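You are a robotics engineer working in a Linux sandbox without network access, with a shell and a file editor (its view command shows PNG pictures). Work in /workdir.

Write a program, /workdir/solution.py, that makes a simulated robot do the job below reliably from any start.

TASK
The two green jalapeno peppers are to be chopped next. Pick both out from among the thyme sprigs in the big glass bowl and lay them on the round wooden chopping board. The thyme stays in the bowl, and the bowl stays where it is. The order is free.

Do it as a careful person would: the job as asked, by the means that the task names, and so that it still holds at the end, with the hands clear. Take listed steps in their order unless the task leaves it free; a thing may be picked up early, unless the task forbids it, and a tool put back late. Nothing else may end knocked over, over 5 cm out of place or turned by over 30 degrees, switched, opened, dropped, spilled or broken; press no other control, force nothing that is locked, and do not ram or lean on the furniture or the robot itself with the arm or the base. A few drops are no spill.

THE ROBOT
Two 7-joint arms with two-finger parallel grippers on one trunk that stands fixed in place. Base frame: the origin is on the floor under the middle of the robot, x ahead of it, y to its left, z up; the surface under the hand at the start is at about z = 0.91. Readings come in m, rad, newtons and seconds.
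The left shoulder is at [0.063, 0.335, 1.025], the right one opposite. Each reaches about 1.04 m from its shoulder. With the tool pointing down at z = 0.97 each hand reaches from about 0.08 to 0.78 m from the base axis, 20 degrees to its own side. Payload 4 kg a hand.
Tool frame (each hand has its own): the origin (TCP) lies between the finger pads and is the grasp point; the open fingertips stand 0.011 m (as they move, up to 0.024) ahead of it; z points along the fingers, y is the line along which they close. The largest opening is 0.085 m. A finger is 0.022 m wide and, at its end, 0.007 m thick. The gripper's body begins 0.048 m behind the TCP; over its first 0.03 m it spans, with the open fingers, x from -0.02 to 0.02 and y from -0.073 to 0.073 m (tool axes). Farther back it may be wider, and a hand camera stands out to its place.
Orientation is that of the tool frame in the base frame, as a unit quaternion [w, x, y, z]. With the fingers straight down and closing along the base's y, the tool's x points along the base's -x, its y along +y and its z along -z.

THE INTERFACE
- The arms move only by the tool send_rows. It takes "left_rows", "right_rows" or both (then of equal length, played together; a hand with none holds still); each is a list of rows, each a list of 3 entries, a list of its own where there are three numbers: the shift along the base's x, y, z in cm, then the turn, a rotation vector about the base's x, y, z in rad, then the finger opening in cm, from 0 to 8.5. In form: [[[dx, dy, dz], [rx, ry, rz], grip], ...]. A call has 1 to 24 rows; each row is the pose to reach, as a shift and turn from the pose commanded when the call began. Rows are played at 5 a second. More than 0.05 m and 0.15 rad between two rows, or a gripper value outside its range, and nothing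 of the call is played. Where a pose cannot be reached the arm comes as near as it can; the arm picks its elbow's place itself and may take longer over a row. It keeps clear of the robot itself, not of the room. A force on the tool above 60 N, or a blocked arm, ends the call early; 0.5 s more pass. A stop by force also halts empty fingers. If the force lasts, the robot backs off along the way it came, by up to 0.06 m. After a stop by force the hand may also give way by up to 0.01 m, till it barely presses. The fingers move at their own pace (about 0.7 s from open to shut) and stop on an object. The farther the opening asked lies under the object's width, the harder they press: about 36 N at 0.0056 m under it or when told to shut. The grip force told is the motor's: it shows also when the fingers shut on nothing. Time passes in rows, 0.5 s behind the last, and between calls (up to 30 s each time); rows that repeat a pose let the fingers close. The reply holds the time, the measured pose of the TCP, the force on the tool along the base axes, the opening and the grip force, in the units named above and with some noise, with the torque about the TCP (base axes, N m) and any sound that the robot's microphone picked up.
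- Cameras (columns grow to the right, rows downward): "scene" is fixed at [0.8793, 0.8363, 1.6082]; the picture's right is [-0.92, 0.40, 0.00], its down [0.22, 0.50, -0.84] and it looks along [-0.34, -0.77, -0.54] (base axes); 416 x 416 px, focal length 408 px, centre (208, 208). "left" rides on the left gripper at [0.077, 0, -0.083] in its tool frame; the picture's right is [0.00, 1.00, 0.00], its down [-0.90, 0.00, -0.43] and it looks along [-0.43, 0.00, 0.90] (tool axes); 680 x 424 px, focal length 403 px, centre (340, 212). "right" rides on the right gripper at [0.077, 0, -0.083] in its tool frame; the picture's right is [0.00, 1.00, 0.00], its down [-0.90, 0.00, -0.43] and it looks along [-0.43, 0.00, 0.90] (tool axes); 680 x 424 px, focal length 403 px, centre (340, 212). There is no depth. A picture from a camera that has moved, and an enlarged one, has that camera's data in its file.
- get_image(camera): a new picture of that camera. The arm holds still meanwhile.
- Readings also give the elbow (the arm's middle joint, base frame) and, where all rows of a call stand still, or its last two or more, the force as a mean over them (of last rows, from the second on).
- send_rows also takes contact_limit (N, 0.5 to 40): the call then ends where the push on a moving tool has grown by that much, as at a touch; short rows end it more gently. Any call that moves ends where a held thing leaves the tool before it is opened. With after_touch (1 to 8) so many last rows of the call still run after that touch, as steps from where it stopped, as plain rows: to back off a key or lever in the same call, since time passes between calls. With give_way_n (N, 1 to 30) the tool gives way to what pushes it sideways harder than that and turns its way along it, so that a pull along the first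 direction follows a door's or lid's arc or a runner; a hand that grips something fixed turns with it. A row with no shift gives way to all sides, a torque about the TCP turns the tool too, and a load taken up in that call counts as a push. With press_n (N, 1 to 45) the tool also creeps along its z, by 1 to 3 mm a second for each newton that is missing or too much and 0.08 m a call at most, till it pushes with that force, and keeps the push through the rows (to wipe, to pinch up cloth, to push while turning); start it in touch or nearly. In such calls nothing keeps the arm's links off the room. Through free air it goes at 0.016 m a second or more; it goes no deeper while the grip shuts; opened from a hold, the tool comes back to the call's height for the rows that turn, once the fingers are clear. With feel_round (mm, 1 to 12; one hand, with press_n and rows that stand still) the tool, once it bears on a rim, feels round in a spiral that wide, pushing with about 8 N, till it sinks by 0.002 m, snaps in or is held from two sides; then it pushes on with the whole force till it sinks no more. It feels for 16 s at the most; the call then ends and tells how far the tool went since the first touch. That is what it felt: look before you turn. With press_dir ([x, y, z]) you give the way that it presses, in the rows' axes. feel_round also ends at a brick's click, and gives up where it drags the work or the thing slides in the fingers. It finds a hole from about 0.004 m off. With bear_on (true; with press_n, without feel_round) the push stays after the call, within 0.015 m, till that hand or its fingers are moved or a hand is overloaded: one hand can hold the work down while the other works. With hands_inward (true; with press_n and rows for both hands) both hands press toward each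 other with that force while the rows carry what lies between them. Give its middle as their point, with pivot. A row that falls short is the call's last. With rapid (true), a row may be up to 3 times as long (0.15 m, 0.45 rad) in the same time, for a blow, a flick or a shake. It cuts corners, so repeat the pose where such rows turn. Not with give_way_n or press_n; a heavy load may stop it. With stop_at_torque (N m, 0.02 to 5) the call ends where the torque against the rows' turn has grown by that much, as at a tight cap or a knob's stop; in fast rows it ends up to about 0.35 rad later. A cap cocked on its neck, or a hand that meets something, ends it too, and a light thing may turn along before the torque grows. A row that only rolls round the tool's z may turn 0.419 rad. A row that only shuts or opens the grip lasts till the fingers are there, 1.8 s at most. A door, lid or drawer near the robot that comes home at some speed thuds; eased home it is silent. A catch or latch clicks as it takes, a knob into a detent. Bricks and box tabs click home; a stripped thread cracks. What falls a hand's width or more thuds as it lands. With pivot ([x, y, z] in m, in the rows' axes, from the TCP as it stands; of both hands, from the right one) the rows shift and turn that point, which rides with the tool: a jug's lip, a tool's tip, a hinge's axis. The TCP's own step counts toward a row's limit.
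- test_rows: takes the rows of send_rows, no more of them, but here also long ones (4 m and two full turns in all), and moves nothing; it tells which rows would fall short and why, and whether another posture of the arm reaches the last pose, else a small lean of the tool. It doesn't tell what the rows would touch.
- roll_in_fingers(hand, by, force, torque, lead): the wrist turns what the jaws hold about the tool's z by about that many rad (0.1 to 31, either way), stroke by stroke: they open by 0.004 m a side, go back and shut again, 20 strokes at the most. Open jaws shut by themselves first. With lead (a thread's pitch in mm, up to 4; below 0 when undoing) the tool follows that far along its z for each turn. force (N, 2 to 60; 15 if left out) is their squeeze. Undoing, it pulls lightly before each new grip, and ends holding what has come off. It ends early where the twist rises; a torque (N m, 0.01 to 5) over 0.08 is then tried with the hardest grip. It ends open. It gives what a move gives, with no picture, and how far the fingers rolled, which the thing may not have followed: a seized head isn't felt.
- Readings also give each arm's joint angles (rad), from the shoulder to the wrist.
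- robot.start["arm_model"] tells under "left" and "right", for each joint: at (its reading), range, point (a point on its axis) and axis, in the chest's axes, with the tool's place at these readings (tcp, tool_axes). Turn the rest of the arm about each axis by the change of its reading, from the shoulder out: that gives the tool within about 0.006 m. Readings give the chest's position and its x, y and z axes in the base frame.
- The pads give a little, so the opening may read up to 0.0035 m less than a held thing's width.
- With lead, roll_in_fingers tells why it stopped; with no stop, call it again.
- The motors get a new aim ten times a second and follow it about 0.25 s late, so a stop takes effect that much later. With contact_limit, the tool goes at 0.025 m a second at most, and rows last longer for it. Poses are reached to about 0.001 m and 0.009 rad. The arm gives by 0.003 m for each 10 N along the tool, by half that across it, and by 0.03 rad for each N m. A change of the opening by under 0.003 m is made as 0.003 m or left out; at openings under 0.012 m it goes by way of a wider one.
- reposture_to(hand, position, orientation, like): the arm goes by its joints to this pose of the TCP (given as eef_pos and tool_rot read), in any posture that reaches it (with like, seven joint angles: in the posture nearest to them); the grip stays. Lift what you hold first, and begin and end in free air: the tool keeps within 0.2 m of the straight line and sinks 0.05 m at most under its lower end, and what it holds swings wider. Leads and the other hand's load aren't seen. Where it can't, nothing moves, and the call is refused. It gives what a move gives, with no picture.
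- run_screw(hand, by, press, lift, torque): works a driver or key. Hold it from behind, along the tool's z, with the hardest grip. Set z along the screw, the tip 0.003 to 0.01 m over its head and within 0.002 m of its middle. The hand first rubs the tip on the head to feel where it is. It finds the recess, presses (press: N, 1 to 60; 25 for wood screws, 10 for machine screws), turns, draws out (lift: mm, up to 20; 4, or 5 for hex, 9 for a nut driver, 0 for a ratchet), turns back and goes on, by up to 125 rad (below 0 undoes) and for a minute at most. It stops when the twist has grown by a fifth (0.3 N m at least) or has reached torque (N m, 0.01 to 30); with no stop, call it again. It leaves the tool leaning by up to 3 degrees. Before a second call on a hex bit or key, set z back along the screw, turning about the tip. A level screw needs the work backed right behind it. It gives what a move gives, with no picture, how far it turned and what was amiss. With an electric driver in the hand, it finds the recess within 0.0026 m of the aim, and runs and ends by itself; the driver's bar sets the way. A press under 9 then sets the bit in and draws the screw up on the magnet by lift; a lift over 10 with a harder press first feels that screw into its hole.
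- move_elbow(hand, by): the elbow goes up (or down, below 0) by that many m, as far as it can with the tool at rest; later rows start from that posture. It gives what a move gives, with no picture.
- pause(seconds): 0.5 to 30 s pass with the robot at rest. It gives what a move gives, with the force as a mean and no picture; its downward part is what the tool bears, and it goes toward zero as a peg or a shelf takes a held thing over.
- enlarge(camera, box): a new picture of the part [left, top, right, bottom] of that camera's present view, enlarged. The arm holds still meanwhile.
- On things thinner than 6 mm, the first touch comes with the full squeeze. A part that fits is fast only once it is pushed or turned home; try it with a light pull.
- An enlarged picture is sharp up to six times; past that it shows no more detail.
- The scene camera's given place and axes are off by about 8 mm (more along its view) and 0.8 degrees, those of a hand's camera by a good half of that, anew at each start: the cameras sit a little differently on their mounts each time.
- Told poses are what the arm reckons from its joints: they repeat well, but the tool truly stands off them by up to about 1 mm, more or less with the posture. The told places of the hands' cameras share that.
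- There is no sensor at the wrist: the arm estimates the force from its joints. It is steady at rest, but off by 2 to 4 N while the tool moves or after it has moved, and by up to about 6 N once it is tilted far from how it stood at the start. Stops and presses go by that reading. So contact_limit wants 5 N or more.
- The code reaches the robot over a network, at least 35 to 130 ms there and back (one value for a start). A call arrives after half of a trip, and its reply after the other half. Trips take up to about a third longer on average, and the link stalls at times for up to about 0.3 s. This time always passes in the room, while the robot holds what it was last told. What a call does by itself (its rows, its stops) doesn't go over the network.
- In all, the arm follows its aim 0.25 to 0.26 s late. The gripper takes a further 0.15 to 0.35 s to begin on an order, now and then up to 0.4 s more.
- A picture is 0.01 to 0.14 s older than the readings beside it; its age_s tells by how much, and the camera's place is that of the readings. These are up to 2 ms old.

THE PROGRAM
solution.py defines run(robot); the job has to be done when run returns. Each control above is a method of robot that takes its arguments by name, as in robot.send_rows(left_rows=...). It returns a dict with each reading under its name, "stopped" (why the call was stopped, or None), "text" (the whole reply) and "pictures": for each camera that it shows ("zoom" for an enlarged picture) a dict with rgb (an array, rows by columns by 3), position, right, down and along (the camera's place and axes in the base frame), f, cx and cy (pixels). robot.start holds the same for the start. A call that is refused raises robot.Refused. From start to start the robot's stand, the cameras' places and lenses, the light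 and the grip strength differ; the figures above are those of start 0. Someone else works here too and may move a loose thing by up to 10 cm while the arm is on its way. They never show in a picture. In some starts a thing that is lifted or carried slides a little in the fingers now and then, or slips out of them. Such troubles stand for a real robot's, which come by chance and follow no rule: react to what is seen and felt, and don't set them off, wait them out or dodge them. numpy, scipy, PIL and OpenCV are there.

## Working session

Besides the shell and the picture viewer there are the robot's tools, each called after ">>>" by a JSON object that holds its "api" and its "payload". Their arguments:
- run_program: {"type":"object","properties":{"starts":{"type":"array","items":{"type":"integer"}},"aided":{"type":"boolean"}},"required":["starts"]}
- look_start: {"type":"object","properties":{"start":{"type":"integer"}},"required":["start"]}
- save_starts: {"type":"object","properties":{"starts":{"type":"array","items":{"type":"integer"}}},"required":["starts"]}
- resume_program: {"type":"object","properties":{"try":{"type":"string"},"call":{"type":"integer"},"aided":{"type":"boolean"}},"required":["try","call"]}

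Start 0 reads:
t: 0.0
left_eef_pos: [0.3596, 0.1089, 1.165]
left_tool_rot: [0.0, 0.0, 1.0, 0.0]
left_wrist_force: [0.0, 0.0, 0.0]
left_torque: [0.0, 0.0, 0.0]
left_gripper_width: 0.0852
left_finger_force: 0.0
left_joint angles: [0.576, 0.145, -0.068, 1.319, 0.009, 1.677, 2.501]
left_elbow: [0.114, 0.3021, 1.441]
right_eef_pos: [0.3999, -0.2259, 1.1651]
right_tool_rot: [0.0, 0.0, 1.0, 0.0]
right_wrist_force: [0.0, 0.0, 0.0]
right_torque: [0.0, 0.0, 0.0]
right_gripper_width: 0.0852
right_finger_force: 0.0
right_joint angles: [-0.599, 0.255, -1.189, 1.344, 0.237, 1.696, 2.594]
right_elbow: [0.138, -0.394, 1.4329]
chest position: [0.0001, 0.0, 1.0247]
chest axes: [[1.0, 0.0, 0.0], [0.0, 1.0, 0.0], [0.0, 0.0, 1.0]]
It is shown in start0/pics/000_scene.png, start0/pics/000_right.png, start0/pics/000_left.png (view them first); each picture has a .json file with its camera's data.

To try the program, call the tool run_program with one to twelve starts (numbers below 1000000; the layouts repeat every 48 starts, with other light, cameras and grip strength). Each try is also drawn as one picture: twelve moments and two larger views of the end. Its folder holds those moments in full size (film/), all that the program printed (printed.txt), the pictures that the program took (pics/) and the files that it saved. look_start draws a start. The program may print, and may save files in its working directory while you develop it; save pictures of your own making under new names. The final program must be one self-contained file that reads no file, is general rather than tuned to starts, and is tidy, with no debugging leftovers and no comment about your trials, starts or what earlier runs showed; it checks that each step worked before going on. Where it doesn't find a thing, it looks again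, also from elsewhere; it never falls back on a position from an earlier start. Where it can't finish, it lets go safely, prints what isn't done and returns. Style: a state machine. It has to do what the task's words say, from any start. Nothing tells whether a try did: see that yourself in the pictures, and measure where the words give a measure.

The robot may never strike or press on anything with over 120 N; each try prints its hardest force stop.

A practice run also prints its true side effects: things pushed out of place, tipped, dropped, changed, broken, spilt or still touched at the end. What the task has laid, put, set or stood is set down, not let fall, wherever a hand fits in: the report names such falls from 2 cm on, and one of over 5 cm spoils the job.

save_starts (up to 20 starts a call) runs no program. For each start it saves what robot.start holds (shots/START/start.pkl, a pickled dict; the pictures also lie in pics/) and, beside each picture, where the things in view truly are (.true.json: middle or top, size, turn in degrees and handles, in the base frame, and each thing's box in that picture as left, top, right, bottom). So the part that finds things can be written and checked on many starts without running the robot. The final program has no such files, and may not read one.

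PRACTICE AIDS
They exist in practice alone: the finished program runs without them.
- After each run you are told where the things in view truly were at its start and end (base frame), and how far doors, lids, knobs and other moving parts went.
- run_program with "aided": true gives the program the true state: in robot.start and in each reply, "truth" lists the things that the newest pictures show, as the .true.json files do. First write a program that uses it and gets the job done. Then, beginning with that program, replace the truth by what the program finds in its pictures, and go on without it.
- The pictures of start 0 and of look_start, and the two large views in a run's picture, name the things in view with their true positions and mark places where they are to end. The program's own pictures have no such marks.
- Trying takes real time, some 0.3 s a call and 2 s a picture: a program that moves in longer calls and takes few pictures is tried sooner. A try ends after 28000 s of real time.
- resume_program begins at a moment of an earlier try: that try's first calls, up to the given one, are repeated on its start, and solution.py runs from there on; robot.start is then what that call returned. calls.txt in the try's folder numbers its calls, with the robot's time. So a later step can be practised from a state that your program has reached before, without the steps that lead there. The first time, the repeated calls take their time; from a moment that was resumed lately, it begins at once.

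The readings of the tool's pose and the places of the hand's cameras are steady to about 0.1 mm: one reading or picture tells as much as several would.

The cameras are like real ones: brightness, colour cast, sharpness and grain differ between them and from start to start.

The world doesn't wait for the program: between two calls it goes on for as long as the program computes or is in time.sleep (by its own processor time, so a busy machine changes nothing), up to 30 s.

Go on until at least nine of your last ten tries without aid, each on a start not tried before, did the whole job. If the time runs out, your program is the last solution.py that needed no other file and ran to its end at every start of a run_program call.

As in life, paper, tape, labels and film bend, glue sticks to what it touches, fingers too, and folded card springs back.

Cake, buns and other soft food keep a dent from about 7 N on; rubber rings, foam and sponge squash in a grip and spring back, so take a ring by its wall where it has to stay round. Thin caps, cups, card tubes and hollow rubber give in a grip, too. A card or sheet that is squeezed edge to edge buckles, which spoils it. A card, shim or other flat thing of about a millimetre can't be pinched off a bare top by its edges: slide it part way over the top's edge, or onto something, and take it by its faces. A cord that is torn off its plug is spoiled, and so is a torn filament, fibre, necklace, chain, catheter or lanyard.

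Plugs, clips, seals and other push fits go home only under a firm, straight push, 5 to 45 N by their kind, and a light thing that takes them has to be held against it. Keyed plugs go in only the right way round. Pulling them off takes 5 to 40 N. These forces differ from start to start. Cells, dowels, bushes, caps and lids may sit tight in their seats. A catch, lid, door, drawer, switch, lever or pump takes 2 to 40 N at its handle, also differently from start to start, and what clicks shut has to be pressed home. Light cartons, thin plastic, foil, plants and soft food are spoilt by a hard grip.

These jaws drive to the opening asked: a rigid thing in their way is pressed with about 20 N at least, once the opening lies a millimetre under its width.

```bash
cd /workdir; ls -laR . | head -50; cat start0/pics/*.json; nproc; free -g; python3 -c "import sys,numpy,scipy,cv2,PIL;print(sys.version,numpy.__version__,scipy.__version__,cv2.__version__)"; pip list 2>/dev/null
```

```text
.:
total 16
drwxr-xr-x  4 agent agent 4096 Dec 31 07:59 .
drwxr-xr-x 22 root  root  4096 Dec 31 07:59 ..
drwxr-xr-x  2 agent agent 4096 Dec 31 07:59 pics
drwxr-xr-x  3 agent agent 4096 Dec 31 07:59 start0

./pics:
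total 8
drwxr-xr-x 2 agent agent 4096 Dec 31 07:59 .
drwxr-xr-x 4 agent agent 4096 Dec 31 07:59 ..

./start0:
total 12
drwxr-xr-x 3 agent agent 4096 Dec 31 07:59 .
drwxr-xr-x 4 agent agent 4096 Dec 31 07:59 ..
drwxr-xr-x 2 agent agent 4096 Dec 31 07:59 pics

./start0/pics:
total 1052
drwxr-xr-x 2 agent agent   4096 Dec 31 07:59 .
drwxr-xr-x 3 agent agent   4096 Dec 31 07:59 ..
-rw-r--r-- 1 agent agent    191 Jan  1  1970 000_left.json
-rw-r--r-- 1 agent agent 387341 Jan  1  1970 000_left.png
-rw-r--r-- 1 agent agent    195 Jan  1  1970 000_right.json
-rw-r--r-- 1 agent agent 361245 Jan  1  1970 000_right.png
-rw-r--r-- 1 agent agent    198 Jan  1  1970 000_scene.json
-rw-r--r-- 1 agent agent 299551 Jan  1  1970 000_scene.png
{"position": [0.2835, 0.109, 1.2483], "right": [-0.0007, 1.0, -0.0002], "down": [0.9028, 0.0007, 0.43], "along": [0.43, 0.0001, -0.9028], "f": 403.3, "cx": 340.0, "cy": 212.0, "age_s": 0.041}{"position": [0.3228, -0.2261, 1.2483], "right": [-0.0017, 1.0, 0.0001], "down": [0.9024, 0.0015, 0.4307], "along": [0.4307, 0.0008, -0.9025], "f": 403.3, "cx": 340.0, "cy": 212.0, "age_s": 0.05}{"position": [0.8793, 0.8363, 1.6082], "right": [-0.9156, 0.4021, 0.0], "down": [0.2184, 0.4975, -0.8395], "along": [-0.3375, -0.7687, -0.5433], "f": 408.1, "cx": 208.0, "cy": 208.0, "age_s": 0.059}2
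               total        used        free      shared  buff/cache   available
Mem:               3           0           3           0           0           3
Swap:              0           0           0
3.13.15 (main, Aug  5 2026, 12:25:43) [GCC 15.3.0] 2.3.5 1.16.1 4.12.0
```

View /workdir/start0/pics/000_scene.png

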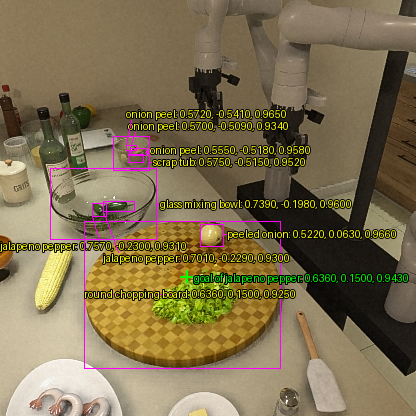

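View /workdir/start0/pics/000_right.png

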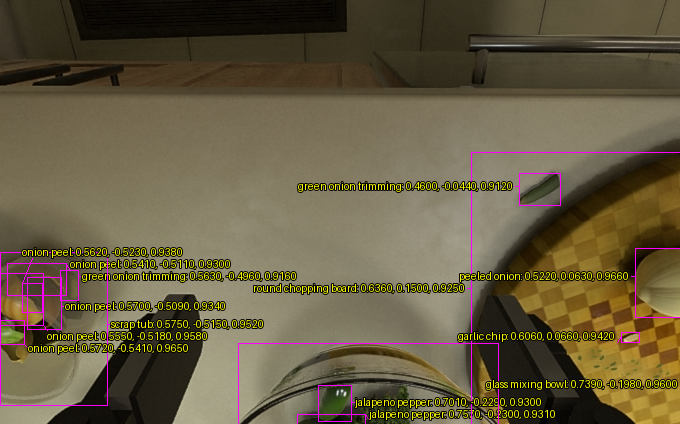

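View /workdir/start0/pics/000_left.png

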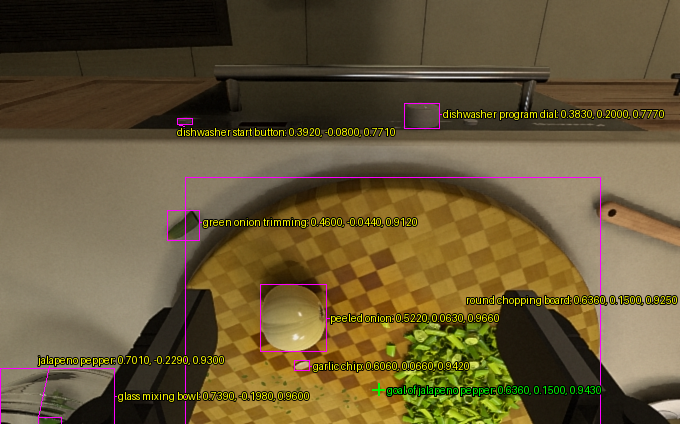

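>>> {"api": "save_starts", "payload": {"starts": [0,1,2,3,4,5,6,7,8,9,10,11,12,13,14,15,16,17,18,19]}}

```text
shots/0: start.pkl, pics/000_scene.true.json, pics/000_right.true.json, pics/000_left.true.json
shots/1: start.pkl, pics/000_scene.true.json, pics/000_right.true.json, pics/000_left.true.json
shots/2: start.pkl, pics/000_scene.true.json, pics/000_right.true.json, pics/000_left.true.json
shots/3: start.pkl, pics/000_scene.true.json, pics/000_right.true.json, pics/000_left.true.json
shots/4: start.pkl, pics/000_scene.true.json, pics/000_right.true.json, pics/000_left.true.json
shots/5: start.pkl, pics/000_scene.true.json, pics/000_right.true.json, pics/000_left.true.json
shots/6: start.pkl, pics/000_scene.true.json, pics/000_right.true.json, pics/000_left.true.json
shots/7: start.pkl, pics/000_scene.true.json, pics/000_right.true.json, pics/000_left.true.json
shots/8: start.pkl, pics/000_scene.true.json, pics/000_right.true.json, pics/000_left.true.json
shots/9: start.pkl, pics/000_scene.true.json, pics/000_right.true.json, pics/000_left.true.json
shots/10: start.pkl, pics/000_scene.true.json, pics/000_right.true.json, pics/000_left.true.json
shots/11: start.pkl, pics/000_scene.true.json, pics/000_right.true.json, pics/000_left.true.json
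shots/12: start.pkl, pics/000_scene.true.json, pics/000_right.true.json, pics/000_left.true.json
shots/13: start.pkl, pics/000_scene.true.json, pics/000_right.true.json, pics/000_left.true.json
shots/14: start.pkl, pics/000_scene.true.json, pics/000_right.true.json, pics/000_left.true.json
shots/15: start.pkl, pics/000_scene.true.json, pics/000_right.true.json, pics/000_left.true.json
shots/16: start.pkl, pics/000_scene.true.json, pics/000_right.true.json, pics/000_left.true.json
shots/17: start.pkl, pics/000_scene.true.json, pics/000_right.true.json, pics/000_left.true.json
shots/18: start.pkl, pics/000_scene.true.json, pics/000_right.true.json, pics/000_left.true.json
shots/19: start.pkl, pics/000_scene.true.json, pics/000_right.true.json, pics/000_left.true.json
```

```bash
cd /workdir; ls -R shots/0; cat shots/0/pics/000_scene.true.json; echo; cat shots/0/pics/000_left.true.json; python3 -c "
import pickle
s=pickle.load(open('shots/0/start.pkl','rb'))
for k,v in s.items():
    if k=='pictures':
        for c,p in v.items(): print(c,{a:(b.shape if a=='rgb' else b) for a,b in p.items()})
    else: print(k,repr(v))
"; python3 -c "import torch" ; python3 -c "import sklearn"; python3 -c "import matplotlib"; python3 -c "import numba"; which gcc g++ cc
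```

```text
shots/0:
pics
start.pkl

shots/0/pics:
000_left.json
000_left.png
000_left.true.json
000_right.json
000_right.png
000_right.true.json
000_scene.json
000_scene.png
000_scene.true.json
{"time_s": 0.0, "things": [{"name": "jalapeno pepper", "centre": [0.757, -0.23, 0.931], "size": [0.094, 0.03, 0.027], "yaw": -78.0, "tilt": 23, "foot_top_z": [0.907, 0.954], "box": [92, 203, 106, 216]}, {"name": "round chopping board", "centre": [0.636, 0.15, 0.925], "size": [0.457, 0.457, 0.03], "yaw": -155.0, "tilt": 0, "foot_top_z": [0.91, 0.94], "box": [84, 221, 280, 368]}, {"name": "jalapeno pepper", "centre": [0.701, -0.229, 0.93], "size": [0.099, 0.03, 0.027], "yaw": -19.0, "tilt": 36, "foot_top_z": [0.907, 0.954], "box": [103, 201, 134, 211]}, {"name": "peeled onion", "centre": [0.522, 0.063, 0.966], "size": [0.058, 0.061, 0.057], "yaw": -89.0, "tilt": 21, "foot_top_z": [0.925, 1.008], "box": [200, 224, 223, 246]}, {"name": "green onion trimming", "centre": [0.46, -0.044, 0.912], "size": [0.036, 0.012, 0.005], "yaw": -55.0, "tilt": 0, "foot_top_z": [0.91, 0.915]}, {"name": "garlic chip", "centre": [0.606, 0.066, 0.942], "size": [0.016, 0.008, 0.004], "yaw": -72.0, "tilt": 0, "foot_top_z": [0.94, 0.944]}, {"name": "onion peel", "centre": [0.555, -0.518, 0.958], "size": [0.062, 0.041, 0.021], "yaw": -18.0, "tilt": 150, "foot_top_z": [0.933, 0.982], "box": [130, 148, 146, 155]}, {"name": "onion peel", "centre": [0.541, -0.511, 0.93], "size": [0.062, 0.041, 0.021], "yaw": -90.0, "tilt": 33, "foot_top_z": [0.904, 0.957]}, {"name": "dishwasher program dial", "centre": [0.383, 0.2, 0.777], "handles": [[0.38, 0.2, 0.777]], "moves": "turns", "axis": [1.0, 0.0, 0.0], "pivot": [0.394, 0.2, 0.777], "now": 0.0, "shut_open": [0.0, 240.0]}, {"name": "green onion trimming", "centre": [0.563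, -0.496, 0.916], "size": [0.032, 0.012, 0.005], "yaw": -10.0, "tilt": 0, "foot_top_z": [0.914, 0.919]}, {"name": "onion peel", "centre": [0.57, -0.509, 0.934], "size": [0.062, 0.041, 0.021], "yaw": -17.0, "tilt": 41, "foot_top_z": [0.909, 0.959], "box": [128, 154, 143, 162]}, {"name": "scrap tub", "centre": [0.575, -0.515, 0.952], "size": [0.128, 0.125, 0.085], "yaw": -90.0, "tilt": 0, "foot_top_z": [0.91, 0.995], "box": [113, 136, 149, 170]}, {"name": "glass mixing bowl", "centre": [0.739, -0.198, 0.96], "size": [0.296, 0.296, 0.1], "yaw": -90.0, "tilt": 0, "foot_top_z": [0.91, 1.01], "box": [50, 168, 156, 239]}, {"name": "onion peel", "centre": [0.562, -0.523, 0.938], "size": [0.061, 0.041, 0.021], "yaw": -49.0, "tilt": 17, "foot_top_z": [0.919, 0.958]}, {"name": "onion peel", "centre": [0.572, -0.541, 0.965], "size": [0.062, 0.041, 0.021], "yaw": 89.0, "tilt": 152, "foot_top_z": [0.94, 0.99], "box": [126, 145, 136, 150]}, {"name": "dishwasher start button", "centre": [0.392, -0.08, 0.771], "handles": [[0.39, -0.08, 0.771]], "moves": "slides", "axis": [1.0, 0.0, 0.0], "now": -0.0, "shut_open": [0.0, 0.002]}]}
{"time_s": 0.0, "things": [{"name": "jalapeno pepper", "centre": [0.757, -0.23, 0.931], "size": [0.094, 0.03, 0.027], "yaw": -78.0, "tilt": 23, "foot_top_z": [0.907, 0.954]}, {"name": "round chopping board", "centre": [0.636, 0.15, 0.925], "size": [0.457, 0.457, 0.03], "yaw": -155.0, "tilt": 0, "foot_top_z": [0.91, 0.94], "box": [185, 177, 600, 424]}, {"name": "jalapeno pepper", "centre": [0.701, -0.229, 0.93], "size": [0.099, 0.03, 0.027], "yaw": -19.0, "tilt": 36, "foot_top_z": [0.907, 0.954], "box": [38, 417, 61, 424]}, {"name": "peeled onion", "centre": [0.522, 0.063, 0.966], "size": [0.058, 0.061, 0.057], "yaw": -89.0, "tilt": 21, "foot_top_z": [0.925, 1.008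], "box": [260, 284, 326, 351]}, {"name": "green onion trimming", "centre": [0.46, -0.044, 0.912], "size": [0.036, 0.012, 0.005], "yaw": -55.0, "tilt": 0, "foot_top_z": [0.91, 0.915], "box": [167, 210, 199, 240]}, {"name": "garlic chip", "centre": [0.606, 0.066, 0.942], "size": [0.016, 0.008, 0.004], "yaw": -72.0, "tilt": 0, "foot_top_z": [0.94, 0.944], "box": [294, 360, 309, 370]}, {"name": "onion peel", "centre": [0.555, -0.518, 0.958], "size": [0.062, 0.041, 0.021], "yaw": -18.0, "tilt": 150, "foot_top_z": [0.933, 0.982]}, {"name": "onion peel", "centre": [0.541, -0.511, 0.93], "size": [0.062, 0.041, 0.021], "yaw": -90.0, "tilt": 33, "foot_top_z": [0.904, 0.957]}, {"name": "dishwasher program dial", "centre": [0.383, 0.2, 0.777], "handles": [[0.38, 0.2, 0.777]], "moves": "turns", "axis": [1.0, 0.0, 0.0], "pivot": [0.394, 0.2, 0.777], "now": 0.0, "shut_open": [0.0, 240.0], "box": [404, 103, 439, 128]}, {"name": "green onion trimming", "centre": [0.563, -0.496, 0.916], "size": [0.032, 0.012, 0.005], "yaw": -10.0, "tilt": 0, "foot_top_z": [0.914, 0.919]}, {"name": "onion peel", "centre": [0.57, -0.509, 0.934], "size": [0.062, 0.041, 0.021], "yaw": -17.0, "tilt": 41, "foot_top_z": [0.909, 0.959]}, {"name": "scrap tub", "centre": [0.575, -0.515, 0.952], "size": [0.128, 0.125, 0.085], "yaw": -90.0, "tilt": 0, "foot_top_z": [0.91, 0.995]}, {"name": "glass mixing bowl", "centre": [0.739, -0.198, 0.96], "size": [0.296, 0.296, 0.1], "yaw": -90.0, "tilt": 0, "foot_top_z": [0.91, 1.01], "box": [0, 368, 114, 424]}, {"name": "onion peel", "centre": [0.562, -0.523, 0.938], "size": [0.061, 0.041, 0.021], "yaw": -49.0, "tilt": 17, "foot_top_z": [0.919, 0.958]}, {"name": "onion peel", "centre": [0.572, -0.541, 0.965], "size": [0.062, 0.041, 0.021], "yaw": 89.0, "tilt": 152, "foot_top_z":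 [0.94, 0.99]}, {"name": "dishwasher start button", "centre": [0.392, -0.08, 0.771], "handles": [[0.39, -0.08, 0.771]], "moves": "slides", "axis": [1.0, 0.0, 0.0], "now": -0.0, "shut_open": [0.0, 0.002], "box": [177, 118, 192, 124]}]}stopped None
text 't: 0.0\nleft_eef_pos: [0.3596, 0.1089, 1.165]\nleft_tool_rot: [0.0, 0.0, 1.0, 0.0]\nleft_wrist_force: [0.0, 0.0, 0.0]\nleft_torque: [0.0, 0.0, 0.0]\nleft_gripper_width: 0.0852\nleft_finger_force: 0.0\nleft_joint angles: [0.576, 0.145, -0.068, 1.319, 0.009, 1.677, 2.501]\nleft_elbow: [0.114, 0.3021, 1.441]\nright_eef_pos: [0.3999, -0.2259, 1.1651]\nright_tool_rot: [0.0, 0.0, 1.0, 0.0]\nright_wrist_force: [0.0, 0.0, 0.0]\nright_torque: [0.0, 0.0, 0.0]\nright_gripper_width: 0.0852\nright_finger_force: 0.0\nright_joint angles: [-0.599, 0.255, -1.189, 1.344, 0.237, 1.696, 2.594]\nright_elbow: [0.138, -0.394, 1.4329]\nchest position: [0.0001, 0.0, 1.0247]\nchest axes: [[1.0, 0.0, 0.0], [0.0, 1.0, 0.0], [0.0, 0.0, 1.0]]'
t 0.0
left_eef_pos [0.3596, 0.1089, 1.165]
left_tool_rot [0.0, 0.0, 1.0, 0.0]
left_wrist_force [0.0, 0.0, 0.0]
left_torque [0.0, 0.0, 0.0]
left_gripper_width 0.0852
left_finger_force 0.0
left_joint angles [0.576, 0.145, -0.068, 1.319, 0.009, 1.677, 2.501]
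left_elbow [0.114, 0.3021, 1.441]
right_eef_pos [0.3999, -0.2259, 1.1651]
right_tool_rot [0.0, 0.0, 1.0, 0.0]
right_wrist_force [0.0, 0.0, 0.0]
right_torque [0.0, 0.0, 0.0]
right_gripper_width 0.0852
right_finger_force 0.0
right_joint angles [-0.599, 0.255, -1.189, 1.344, 0.237, 1.696, 2.594]
right_elbow [0.138, -0.394, 1.4329]
chest position [0.0001, 0.0, 1.0247]
chest axes [[1.0, 0.0, 0.0], [0.0, 1.0, 0.0], [0.0, 0.0, 1.0]]
scene {'position': array([0.8793, 0.8363, 1.6082]), 'right': array([-0.9156,  0.4021,  0.    ]), 'down': array([ 0.2184,  0.4975, -0.8395]), 'along': array([-0.3375, -0.7687, -0.5433]), 'f': 408.1, 'cx': 208.0, 'cy': 208.0, 'age_s': 0.059, 'rgb': (416, 416, 3)}
right {'position': array([ 0.3228, -0.2261,  1.2483]), 'right': array([-1.7e-03,  1.0e+00,  1.0e-04]), 'down': array([0.9024, 0.0015, 0.4307]), 'along': array([ 4.307e-01,  8.000e-04, -9.025e-01]), 'f': 403.3, 'cx': 340.0, 'cy': 212.0, 'age_s': 0.05, 'rgb': (424, 680, 3)}
left {'position': array([0.2835, 0.109 , 1.2483]), 'right': array([-7.e-04,  1.e+00, -2.e-04]), 'down': array([9.028e-01, 7.000e-04, 4.300e-01]), 'along': array([ 4.300e-01,  1.000e-04, -9.028e-01]), 'f': 403.3, 'cx': 340.0, 'cy': 212.0, 'age_s': 0.041, 'rgb': (424, 680, 3)}
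arm_model {'left': {'at': [0.57613, 0.14504, -0.06737, 1.32017, 0.0089, 1.67709, 2.50018], 'range': [[-3.05433, 3.05433], [-2.19911, 2.19911], [-3.05433, 3.05433], [0.03491, 2.53073], [-3.05433, 3.05433], [-2.04204, 2.04204], [-3.05433, 3.05433]], 'point': [[0.06, 0.33, -0.1284], [0.0629, 0.3345, 0.0], [0.0919, 0.3233, 0.2082], [0.1136, 0.3016, 0.4164], [0.2758, 0.1725, 0.4385], [0.3601, 0.1093, 0.4497], [0.3598, 0.109, 0.2822]], 'axis': [[0.0, 0.0, -1.0], [0.5448, 0.8386, 0.0], [0.1212, -0.0787, 0.9895], [0.5994, 0.8004, -0.0097], [0.7966, -0.5952, 0.1057], [0.5987, 0.801, -0.0008], [-0.0008, -0.0004, -1.0]], 'slides': [False, False, False, False, False, False, False], 'tcp': [0.3597, 0.109, 0.1402], 'tool_axes': [[-1.0, 0.0004, 0.0008], [0.0004, 1.0, -0.0004], [-0.0008, -0.0004, -1.0]]}, 'right': {'at': [-0.59778, 0.25464, -1.18892, 1.3439, 0.23806, 1.69733, 2.59304], 'range': [[-3.05433, 3.05433], [-2.19911, 2.19911], [-3.05433, 3.05433], [0.03491, 2.53073], [-3.05433, 3.05433], [-2.04204, 2.04204], [-3.05433, 3.05433]], 'point': [[0.06, -0.33, -0.1284], [0.057, -0.3344, 0.0], [0.0972, -0.3695, 0.2036], [0.1376, -0.3942, 0.4087], [0.3106, -0.2811, 0.4365], [0.4002, -0.2261, 0.4498], [0.4001, -0.226, 0.2824]], 'axis': [[0.0, 0.0, 1.0], [0.5628, 0.8266, 0.0], [-0.2083, 0.1418, -0.9677], [-0.5325, 0.8135, 0.2338], [-0.8462, -0.5177, -0.1262], [-0.5218, 0.8531, -0.0002], [-0.0001, 0.0002, 1.0]], 'slides': [False, False, False, False, False, False, False], 'tcp': [0.4001, -0.226, 0.1403], 'tool_axes': [[-1.0, -0.0005, -0.0001], [-0.0005, 1.0, -0.0002], [0.0001, -0.0002, -1.0]]}}Traceback (most recent call last):
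  File "<string>", line 1, in <module>
    import torch
ModuleNotFoundError: No module named 'torch'
Traceback (most recent call last):
  File "<string>", line 1, in <module>
    import sklearn
ModuleNotFoundError: No module named 'sklearn'
Traceback (most recent call last):
  File "<string>", line 1, in <module>
    import matplotlib
ModuleNotFoundError: No module named 'matplotlib'
Traceback (most recent call last):
  File "<string>", line 1, in <module>
    import numba
ModuleNotFoundError: No module named 'numba'
which: no gcc in (/usr/local/sbin:/usr/local/bin:/usr/sbin:/usr/bin:/sbin:/bin)
which: no g++ in (/usr/local/sbin:/usr/local/bin:/usr/sbin:/usr/bin:/sbin:/bin)
which: no cc in (/usr/local/sbin:/usr/local/bin:/usr/sbin:/usr/bin:/sbin:/bin)
```

```bash
cd /workdir; mkdir -p v; cat > mont.py <<'E'
import sys,numpy as np,cv2
def mont(ims,cols,out,labels=None,scale=1):
    ims=[cv2.resize(i,None,fx=scale,fy=scale,interpolation=cv2.INTER_AREA if scale<1 else cv2.INTER_CUBIC) if scale!=1 else i.copy() for i in ims]
    h=max(i.shape[0] for i in ims);w=max(i.shape[1] for i in ims)
    rows=-(-len(ims)//cols)
    M=np.zeros((rows*h,cols*w,3),np.uint8)
    for k,i in enumerate(ims):
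        i=np.ascontiguousarray(i)
        if labels: cv2.putText(i,str(labels[k]),(4,18),0,0.6,(0,255,255),2)
        M[k//cols*h:k//cols*h+i.shape[0],k%cols*w:k%cols*w+i.shape[1]]=i
    cv2.imwrite(out,M)
if __name__=='__main__':
    out,cols,scale=sys.argv[1],int(sys.argv[2]),float(sys.argv[3])
    fs=sys.argv[4:]
    mont([cv2.imread(f) for f in fs],cols,out,[f.replace('/pics/',' ').replace('.png','').split('/')[-1] for f in fs],scale)
E
python3 mont.py v/a.png 4 1 shots/{0..11}/pics/000_scene.png;python3 mont.py v/b.png 4 1 shots/{12..19}/pics/000_scene.png
```

```text
(no output)
```

View /workdir/v/a.png

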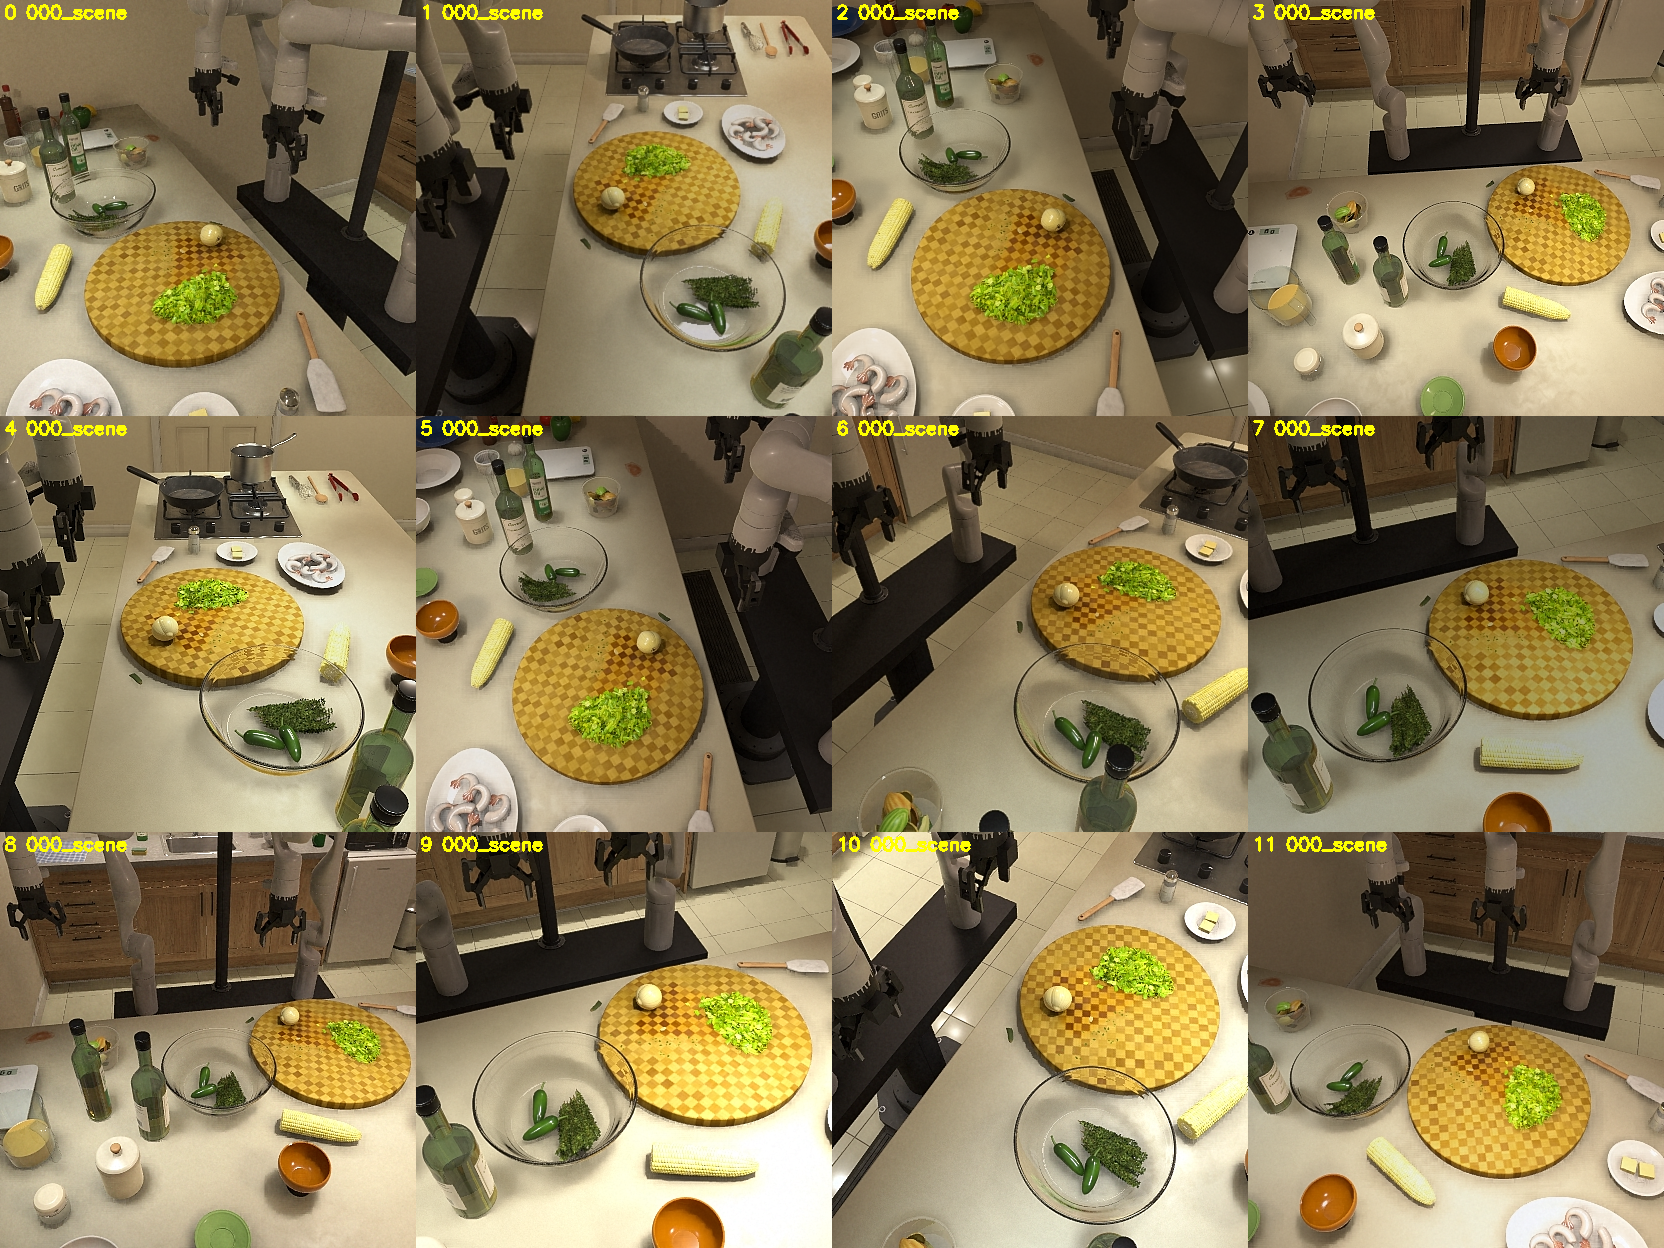

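View /workdir/v/b.png

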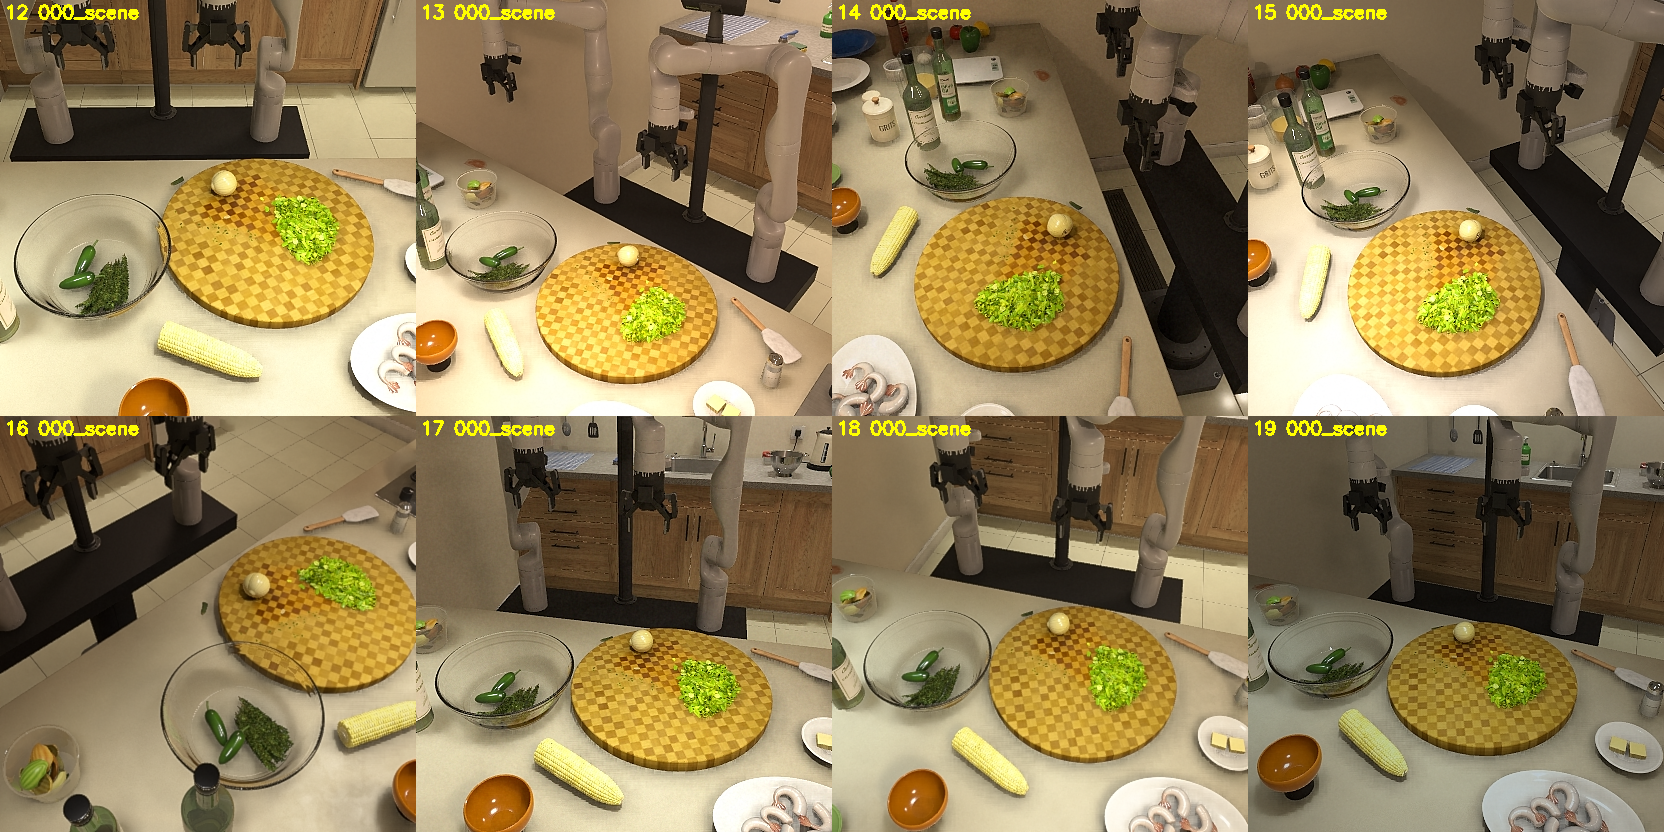

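```bash
cd /workdir; cat > tr.py <<'E'
import json,pickle,glob,numpy as np
for s in sorted(int(d.split('/')[1]) for d in glob.glob('shots/*')):
    T=json.load(open(f'shots/{s}/pics/000_scene.true.json'))['things']
    S=pickle.load(open(f'shots/{s}/start.pkl','rb'))
    print(s,'L',S['left_eef_pos'],'R',S['right_eef_pos'],S['right_tool_rot'],'chest',S['chest position'],'cam',S['pictures']['scene']['position'],S['pictures']['scene']['f'],S['pictures']['right']['f'],S['pictures']['right']['rgb'].shape, np.round(S['pictures']['right']['position']-S['right_eef_pos'],3),S['pictures']['right']['along'])
    for t in sorted(T,key=lambda t:t['name']):
        if any(k in t['name'] for k in('jala','board','bowl','peeled','thyme')): print('    ',t['name'],t['centre'],t['size'],t['yaw'],t['tilt'])
E
python3 tr.py; python3 mont.py v/a.png 4 0.6 shots/{0..19}/pics/000_right.png
```

```text
0 L [0.3596, 0.1089, 1.165] R [0.3999, -0.2259, 1.1651] [0.0, 0.0, 1.0, 0.0] chest [0.0001, 0.0, 1.0247] cam [0.8793 0.8363 1.6082] 408.1 403.3 (424, 680, 3) [-0.077 -0.     0.083] [ 4.307e-01  8.000e-04 -9.025e-01]
     glass mixing bowl [0.739, -0.198, 0.96] [0.296, 0.296, 0.1] -90.0 0
     jalapeno pepper [0.757, -0.23, 0.931] [0.094, 0.03, 0.027] -78.0 23
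     jalapeno pepper [0.701, -0.229, 0.93] [0.099, 0.03, 0.027] -19.0 36
     peeled onion [0.522, 0.063, 0.966] [0.058, 0.061, 0.057] -89.0 21
     round chopping board [0.636, 0.15, 0.925] [0.457, 0.457, 0.03] -155.0 0
1 L [0.365, 0.0924, 1.165] R [0.3393, -0.1623, 1.2266] [0.0, 0.0, 1.0, 0.0] chest [-0.0, 0.0002, 1.0247] cam [ 0.6321 -0.5787  1.7168] 397.2 403.3 (424, 680, 3) [-0.077  0.     0.083] [ 4.289e-01  5.000e-04 -9.034e-01]
     jalapeno pepper [0.807, -0.18, 0.931] [0.094, 0.03, 0.027] -78.0 23
     jalapeno pepper [0.751, -0.179, 0.93] [0.099, 0.03, 0.027] -19.0 36
     peeled onion [0.572, 0.113, 0.966] [0.058, 0.061, 0.057] -89.0 21
     round chopping board [0.686, 0.2, 0.925] [0.457, 0.457, 0.03] -155.0 0
2 L [0.3545, 0.126, 1.1647] R [0.3319, -0.1773, 1.2116] [0.0, 0.0, 1.0, 0.0] chest [-0.0, -0.0, 1.0249] cam [0.6771 0.8098 1.8251] 448.2 403.3 (424, 680, 3) [-0.076  0.     0.083] [ 0.4291 -0.0014 -0.9033]
     jalapeno pepper [0.757, -0.13, 0.931] [0.094, 0.03, 0.027] -78.0 23
     jalapeno pepper [0.701, -0.129, 0.93] [0.099, 0.03, 0.027] -19.0 36
     peeled onion [0.522, 0.163, 0.966] [0.058, 0.061, 0.057] -89.0 21
     round chopping board [0.636, 0.25, 0.925] [0.457, 0.457, 0.03] -155.0 0
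3 L [0.3499, 0.1375, 1.2034] R [0.2955, -0.5891, 1.2144] [0.0, 0.001, 1.0, 0.0] chest [0.0, 0.0001, 1.0247] cam [ 1.2408 -0.2074  1.9509] 382.2 403.3 (424, 680, 3) [-0.077  0.     0.083] [ 4.309e-01 -3.000e-04 -9.024e-01]
     jalapeno pepper [0.707, -0.18, 0.931] [0.094, 0.03, 0.027] -78.0 23
     jalapeno pepper [0.651, -0.179, 0.93] [0.099, 0.03, 0.027] -19.0 36
     peeled onion [0.472, 0.113, 0.966] [0.058, 0.061, 0.057] -89.0 21
     round chopping board [0.586, 0.2, 0.925] [0.457, 0.457, 0.03] -155.0 0
4 L [0.3464, 0.1477, 1.1653] R [0.3462, -0.1478, 1.1653] [0.001, 0.0, 1.0, 0.0] chest [-0.0001, 0.0, 1.0249] cam [ 0.5749 -0.6747  1.5876] 435.9 403.3 (424, 680, 3) [-0.077  0.     0.083] [ 0.4316  0.0035 -0.9021]
     glass mixing bowl [0.739, -0.148, 0.96] [0.296, 0.296, 0.1] -90.0 0
     jalapeno pepper [0.757, -0.18, 0.931] [0.094, 0.03, 0.027] -78.0 23
     jalapeno pepper [0.701, -0.179, 0.93] [0.099, 0.03, 0.027] -19.0 36
     peeled onion [0.522, 0.113, 0.966] [0.058, 0.061, 0.057] -89.0 21
     round chopping board [0.636, 0.2, 0.925] [0.457, 0.457, 0.03] -155.0 0
5 L [0.3601, 0.1094, 1.1981] R [0.3015, -0.2246, 1.2404] [0.0, 0.0, 1.0, -0.001] chest [-0.0, -0.0, 1.0248] cam [0.656  0.6361 1.8708] 431.1 403.3 (424, 680, 3) [-0.076  0.     0.083] [ 4.293e-01 -3.000e-04 -9.032e-01]
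     jalapeno pepper [0.757, -0.23, 0.931] [0.094, 0.03, 0.027] -78.0 23
     jalapeno pepper [0.701, -0.229, 0.93] [0.099, 0.03, 0.027] -19.0 36
     peeled onion [0.522, 0.063, 0.966] [0.058, 0.061, 0.057] -89.0 21
     round chopping board [0.636, 0.15, 0.925] [0.457, 0.457, 0.03] -155.0 0
6 L [0.356, 0.1224, 1.1648] R [0.3246, -0.1907, 1.1871] [-0.001, 0.0, 1.0, 0.0] chest [-0.0001, 0.0001, 1.0247] cam [ 0.9455 -0.5634  1.6572] 436.4 403.3 (424, 680, 3) [-0.077 -0.     0.083] [ 4.283e-01  5.000e-04 -9.037e-01]
     jalapeno pepper [0.807, -0.18, 0.931] [0.094, 0.03, 0.027] -78.0 23
     jalapeno pepper [0.751, -0.179, 0.93] [0.099, 0.03, 0.027] -19.0 36
     peeled onion [0.572, 0.113, 0.966] [0.058, 0.061, 0.057] -89.0 21
     round chopping board [0.686, 0.2, 0.925] [0.457, 0.457, 0.03] -155.0 0
7 L [0.3374, 0.1664, 1.2004] R [0.3549, -0.1244, 1.165] [0.0, 0.0, 1.0, 0.0] chest [-0.0, 0.0001, 1.0249] cam [ 1.248  -0.1567  1.747 ] 479.9 403.3 (424, 680, 3) [-0.077 -0.     0.083] [ 4.303e-01  4.000e-04 -9.028e-01]
     glass mixing bowl [0.739, -0.098, 0.96] [0.296, 0.296, 0.1] -90.0 0
     jalapeno pepper [0.757, -0.13, 0.931] [0.094, 0.03, 0.027] -78.0 23
     jalapeno pepper [0.701, -0.129, 0.93] [0.099, 0.03, 0.027] -19.0 36
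     peeled onion [0.522, 0.163, 0.966] [0.058, 0.061, 0.057] -89.0 21
     round chopping board [0.636, 0.25, 0.925] [0.457, 0.457, 0.03] -155.0 0
8 L [0.3667, 0.0854, 1.165] R [0.2952, -0.5892, 1.204] [0.0, 0.001, 1.0, 0.0] chest [0.0, -0.0001, 1.0248] cam [ 1.4213 -0.2893  1.7407] 405.8 403.3 (424, 680, 3) [-0.077  0.     0.083] [ 4.299e-01 -3.000e-04 -9.028e-01]
     jalapeno pepper [0.707, -0.18, 0.931] [0.094, 0.03, 0.027] -78.0 23
     jalapeno pepper [0.651, -0.179, 0.93] [0.099, 0.03, 0.027] -19.0 36
     peeled onion [0.472, 0.113, 0.966] [0.058, 0.061, 0.057] -89.0 21
     round chopping board [0.586, 0.2, 0.925] [0.457, 0.457, 0.03] -155.0 0
9 L [0.355, 0.1255, 1.1647] R [0.348, -0.1427, 1.1652] [-0.001, 0.001, 1.0, 0.001] chest [-0.0001, 0.0, 1.0247] cam [ 1.2667 -0.1968  1.7143] 489.7 403.3 (424, 680, 3) [-0.076 -0.     0.083] [ 0.4294 -0.0016 -0.9031]
     glass mixing bowl [0.739, -0.148, 0.96] [0.296, 0.296, 0.1] -90.0 0
     jalapeno pepper [0.757, -0.18, 0.931] [0.094, 0.03, 0.027] -78.0 23
     jalapeno pepper [0.701, -0.179, 0.93] [0.099, 0.03, 0.027] -19.0 36
     peeled onion [0.522, 0.113, 0.966] [0.058, 0.061, 0.057] -89.0 21
     round chopping board [0.636, 0.2, 0.925] [0.457, 0.457, 0.03] -155.0 0
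10 L [0.3703, 0.0653, 1.2083] R [0.3681, -0.2763, 1.1892] [0.0, 0.001, 1.0, 0.001] chest [-0.0, 0.0001, 1.0248] cam [ 0.7807 -0.4736  1.8459] 474.8 403.3 (424, 680, 3) [-0.077 -0.     0.083] [ 0.4302 -0.0016 -0.9028]
     jalapeno pepper [0.757, -0.23, 0.931] [0.094, 0.03, 0.027] -78.0 23
     jalapeno pepper [0.701, -0.229, 0.93] [0.099, 0.03, 0.027] -19.0 36
     peeled onion [0.522, 0.063, 0.966] [0.058, 0.061, 0.057] -89.0 21
     round chopping board [0.636, 0.15, 0.925] [0.457, 0.457, 0.03] -155.0 0
11 L [0.3642, 0.0935, 1.1656] R [0.4115, -0.2045, 1.1647] [-0.001, -0.001, 1.0, -0.001] chest [0.0001, -0.0001, 1.0249] cam [1.3085 0.3378 1.7793] 412.4 403.3 (424, 680, 3) [-0.076 -0.     0.083] [ 4.274e-01  1.000e-04 -9.041e-01]
     jalapeno pepper [0.807, -0.18, 0.931] [0.094, 0.03, 0.027] -78.0 23
     jalapeno pepper [0.751, -0.179, 0.93] [0.099, 0.03, 0.027] -19.0 36
     peeled onion [0.572, 0.113, 0.966] [0.058, 0.061, 0.057] -89.0 21
     round chopping board [0.686, 0.2, 0.925] [0.457, 0.457, 0.03] -155.0 0
12 L [0.3459, 0.1468, 1.1654] R [0.3471, -0.1454, 1.1652] [0.0, 0.0, 1.0, 0.0] chest [-0.0001, 0.0002, 1.0249] cam [1.3273 0.078  1.7487] 495.3 403.3 (424, 680, 3) [-0.077 -0.     0.083] [ 4.296e-01 -7.000e-04 -9.031e-01]
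     jalapeno pepper [0.757, -0.13, 0.931] [0.094, 0.03, 0.027] -78.0 23
     jalapeno pepper [0.701, -0.129, 0.93] [0.099, 0.03, 0.027] -19.0 36
     peeled onion [0.522, 0.163, 0.966] [0.058, 0.061, 0.057] -89.0 21
     round chopping board [0.636, 0.25, 0.925] [0.457, 0.457, 0.03] -155.0 0
13 L [0.3564, 0.1203, 1.1859] R [0.295, -0.5891, 1.1653] [0.0, 0.0, 1.0, 0.0] chest [0.0001, -0.0, 1.0248] cam [1.3519 0.8204 1.9527] 544.8 403.3 (424, 680, 3) [-0.077 -0.     0.083] [ 4.306e-01 -9.000e-04 -9.026e-01]
     jalapeno pepper [0.707, -0.18, 0.931] [0.094, 0.03, 0.027] -78.0 23
     jalapeno pepper [0.651, -0.179, 0.93] [0.099, 0.03, 0.027] -19.0 36
     peeled onion [0.472, 0.113, 0.966] [0.058, 0.061, 0.057] -89.0 21
     round chopping board [0.586, 0.2, 0.925] [0.457, 0.457, 0.03] -155.0 0
14 L [0.3594, 0.1117, 1.1652] R [0.3329, -0.1747, 1.2082] [0.0, 0.0, 1.0, 0.0] chest [0.0003, -0.0001, 1.0249] cam [0.6715 0.8085 1.7706] 446.7 403.3 (424, 680, 3) [-0.077 -0.001  0.083] [ 4.312e-01 -3.000e-04 -9.022e-01]
     jalapeno pepper [0.757, -0.18, 0.931] [0.094, 0.03, 0.027] -78.0 23
     jalapeno pepper [0.701, -0.179, 0.93] [0.099, 0.03, 0.027] -19.0 36
     peeled onion [0.522, 0.113, 0.966] [0.058, 0.061, 0.057] -89.0 21
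     round chopping board [0.636, 0.2, 0.925] [0.457, 0.457, 0.03] -155.0 0
15 L [0.3679, 0.0786, 1.2073] R [0.3235, -0.1919, 1.1908] [0.0, 0.0, 1.0, 0.0] chest [0.0001, 0.0001, 1.0247] cam [0.8547 0.711  1.7691] 418.9 403.3 (424, 680, 3) [-0.077  0.     0.083] [ 4.316e-01  2.000e-04 -9.021e-01]
     jalapeno pepper [0.757, -0.23, 0.931] [0.094, 0.03, 0.027] -78.0 23
     jalapeno pepper [0.701, -0.229, 0.93] [0.099, 0.03, 0.027] -19.0 36
     peeled onion [0.522, 0.063, 0.966] [0.058, 0.061, 0.057] -89.0 21
     round chopping board [0.636, 0.15, 0.925] [0.457, 0.457, 0.03] -155.0 0
16 L [0.3658, 0.0891, 1.1651] R [0.3355, -0.1699, 1.2073] [0.0, 0.0, 1.0, 0.0] chest [-0.0, 0.0001, 1.0248] cam [ 1.0347 -0.4531  1.7374] 462.6 403.3 (424, 680, 3) [-0.077 -0.     0.083] [ 4.291e-01 -8.000e-04 -9.032e-01]
     jalapeno pepper [0.807, -0.18, 0.931] [0.094, 0.03, 0.027] -78.0 23
     jalapeno pepper [0.751, -0.179, 0.93] [0.099, 0.03, 0.027] -19.0 36
     peeled onion [0.572, 0.113, 0.966] [0.058, 0.061, 0.057] -89.0 21
     round chopping board [0.686, 0.2, 0.925] [0.457, 0.457, 0.03] -155.0 0
17 L [0.3484, 0.143, 1.1972] R [0.3385, -0.1642, 1.2342] [0.0, 0.0, 1.0, 0.0] chest [0.0001, 0.0001, 1.0248] cam [1.4292 0.315  1.6099] 440.7 403.3 (424, 680, 3) [-0.077  0.001  0.083] [ 4.306e-01 -2.000e-04 -9.026e-01]
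     jalapeno pepper [0.757, -0.13, 0.931] [0.094, 0.03, 0.027] -78.0 23
     jalapeno pepper [0.701, -0.129, 0.93] [0.099, 0.03, 0.027] -19.0 36
     peeled onion [0.522, 0.163, 0.966] [0.058, 0.061, 0.057] -89.0 21
     round chopping board [0.636, 0.25, 0.925] [0.457, 0.457, 0.03] -155.0 0
18 L [0.3518, 0.1306, 1.165] R [0.3219, -0.194, 1.192] [0.0, 0.0, 1.0, 0.0] chest [0.0, -0.0, 1.0248] cam [1.2353 0.2755 1.7666] 420.9 403.3 (424, 680, 3) [-0.077  0.     0.083] [ 4.294e-01  9.000e-04 -9.031e-01]
     jalapeno pepper [0.707, -0.18, 0.931] [0.094, 0.03, 0.027] -78.0 23
     jalapeno pepper [0.651, -0.179, 0.93] [0.099, 0.03, 0.027] -19.0 36
     peeled onion [0.472, 0.113, 0.966] [0.058, 0.061, 0.057] -89.0 21
     round chopping board [0.586, 0.2, 0.925] [0.457, 0.457, 0.03] -155.0 0
19 L [0.3433, 0.1533, 1.1856] R [0.3983, -0.2302, 1.1655] [0.001, 0.0, 1.0, 0.0] chest [-0.0001, 0.0001, 1.0247] cam [1.3803 0.4236 1.5929] 413.6 403.3 (424, 680, 3) [-0.077 -0.     0.083] [ 4.324e-01 -6.000e-04 -9.017e-01]
     jalapeno pepper [0.757, -0.18, 0.931] [0.094, 0.03, 0.027] -78.0 23
     jalapeno pepper [0.701, -0.179, 0.93] [0.099, 0.03, 0.027] -19.0 36
     peeled onion [0.522, 0.113, 0.966] [0.058, 0.061, 0.057] -89.0 21
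     round chopping board [0.636, 0.2, 0.925] [0.457, 0.457, 0.03] -155.0 0
```

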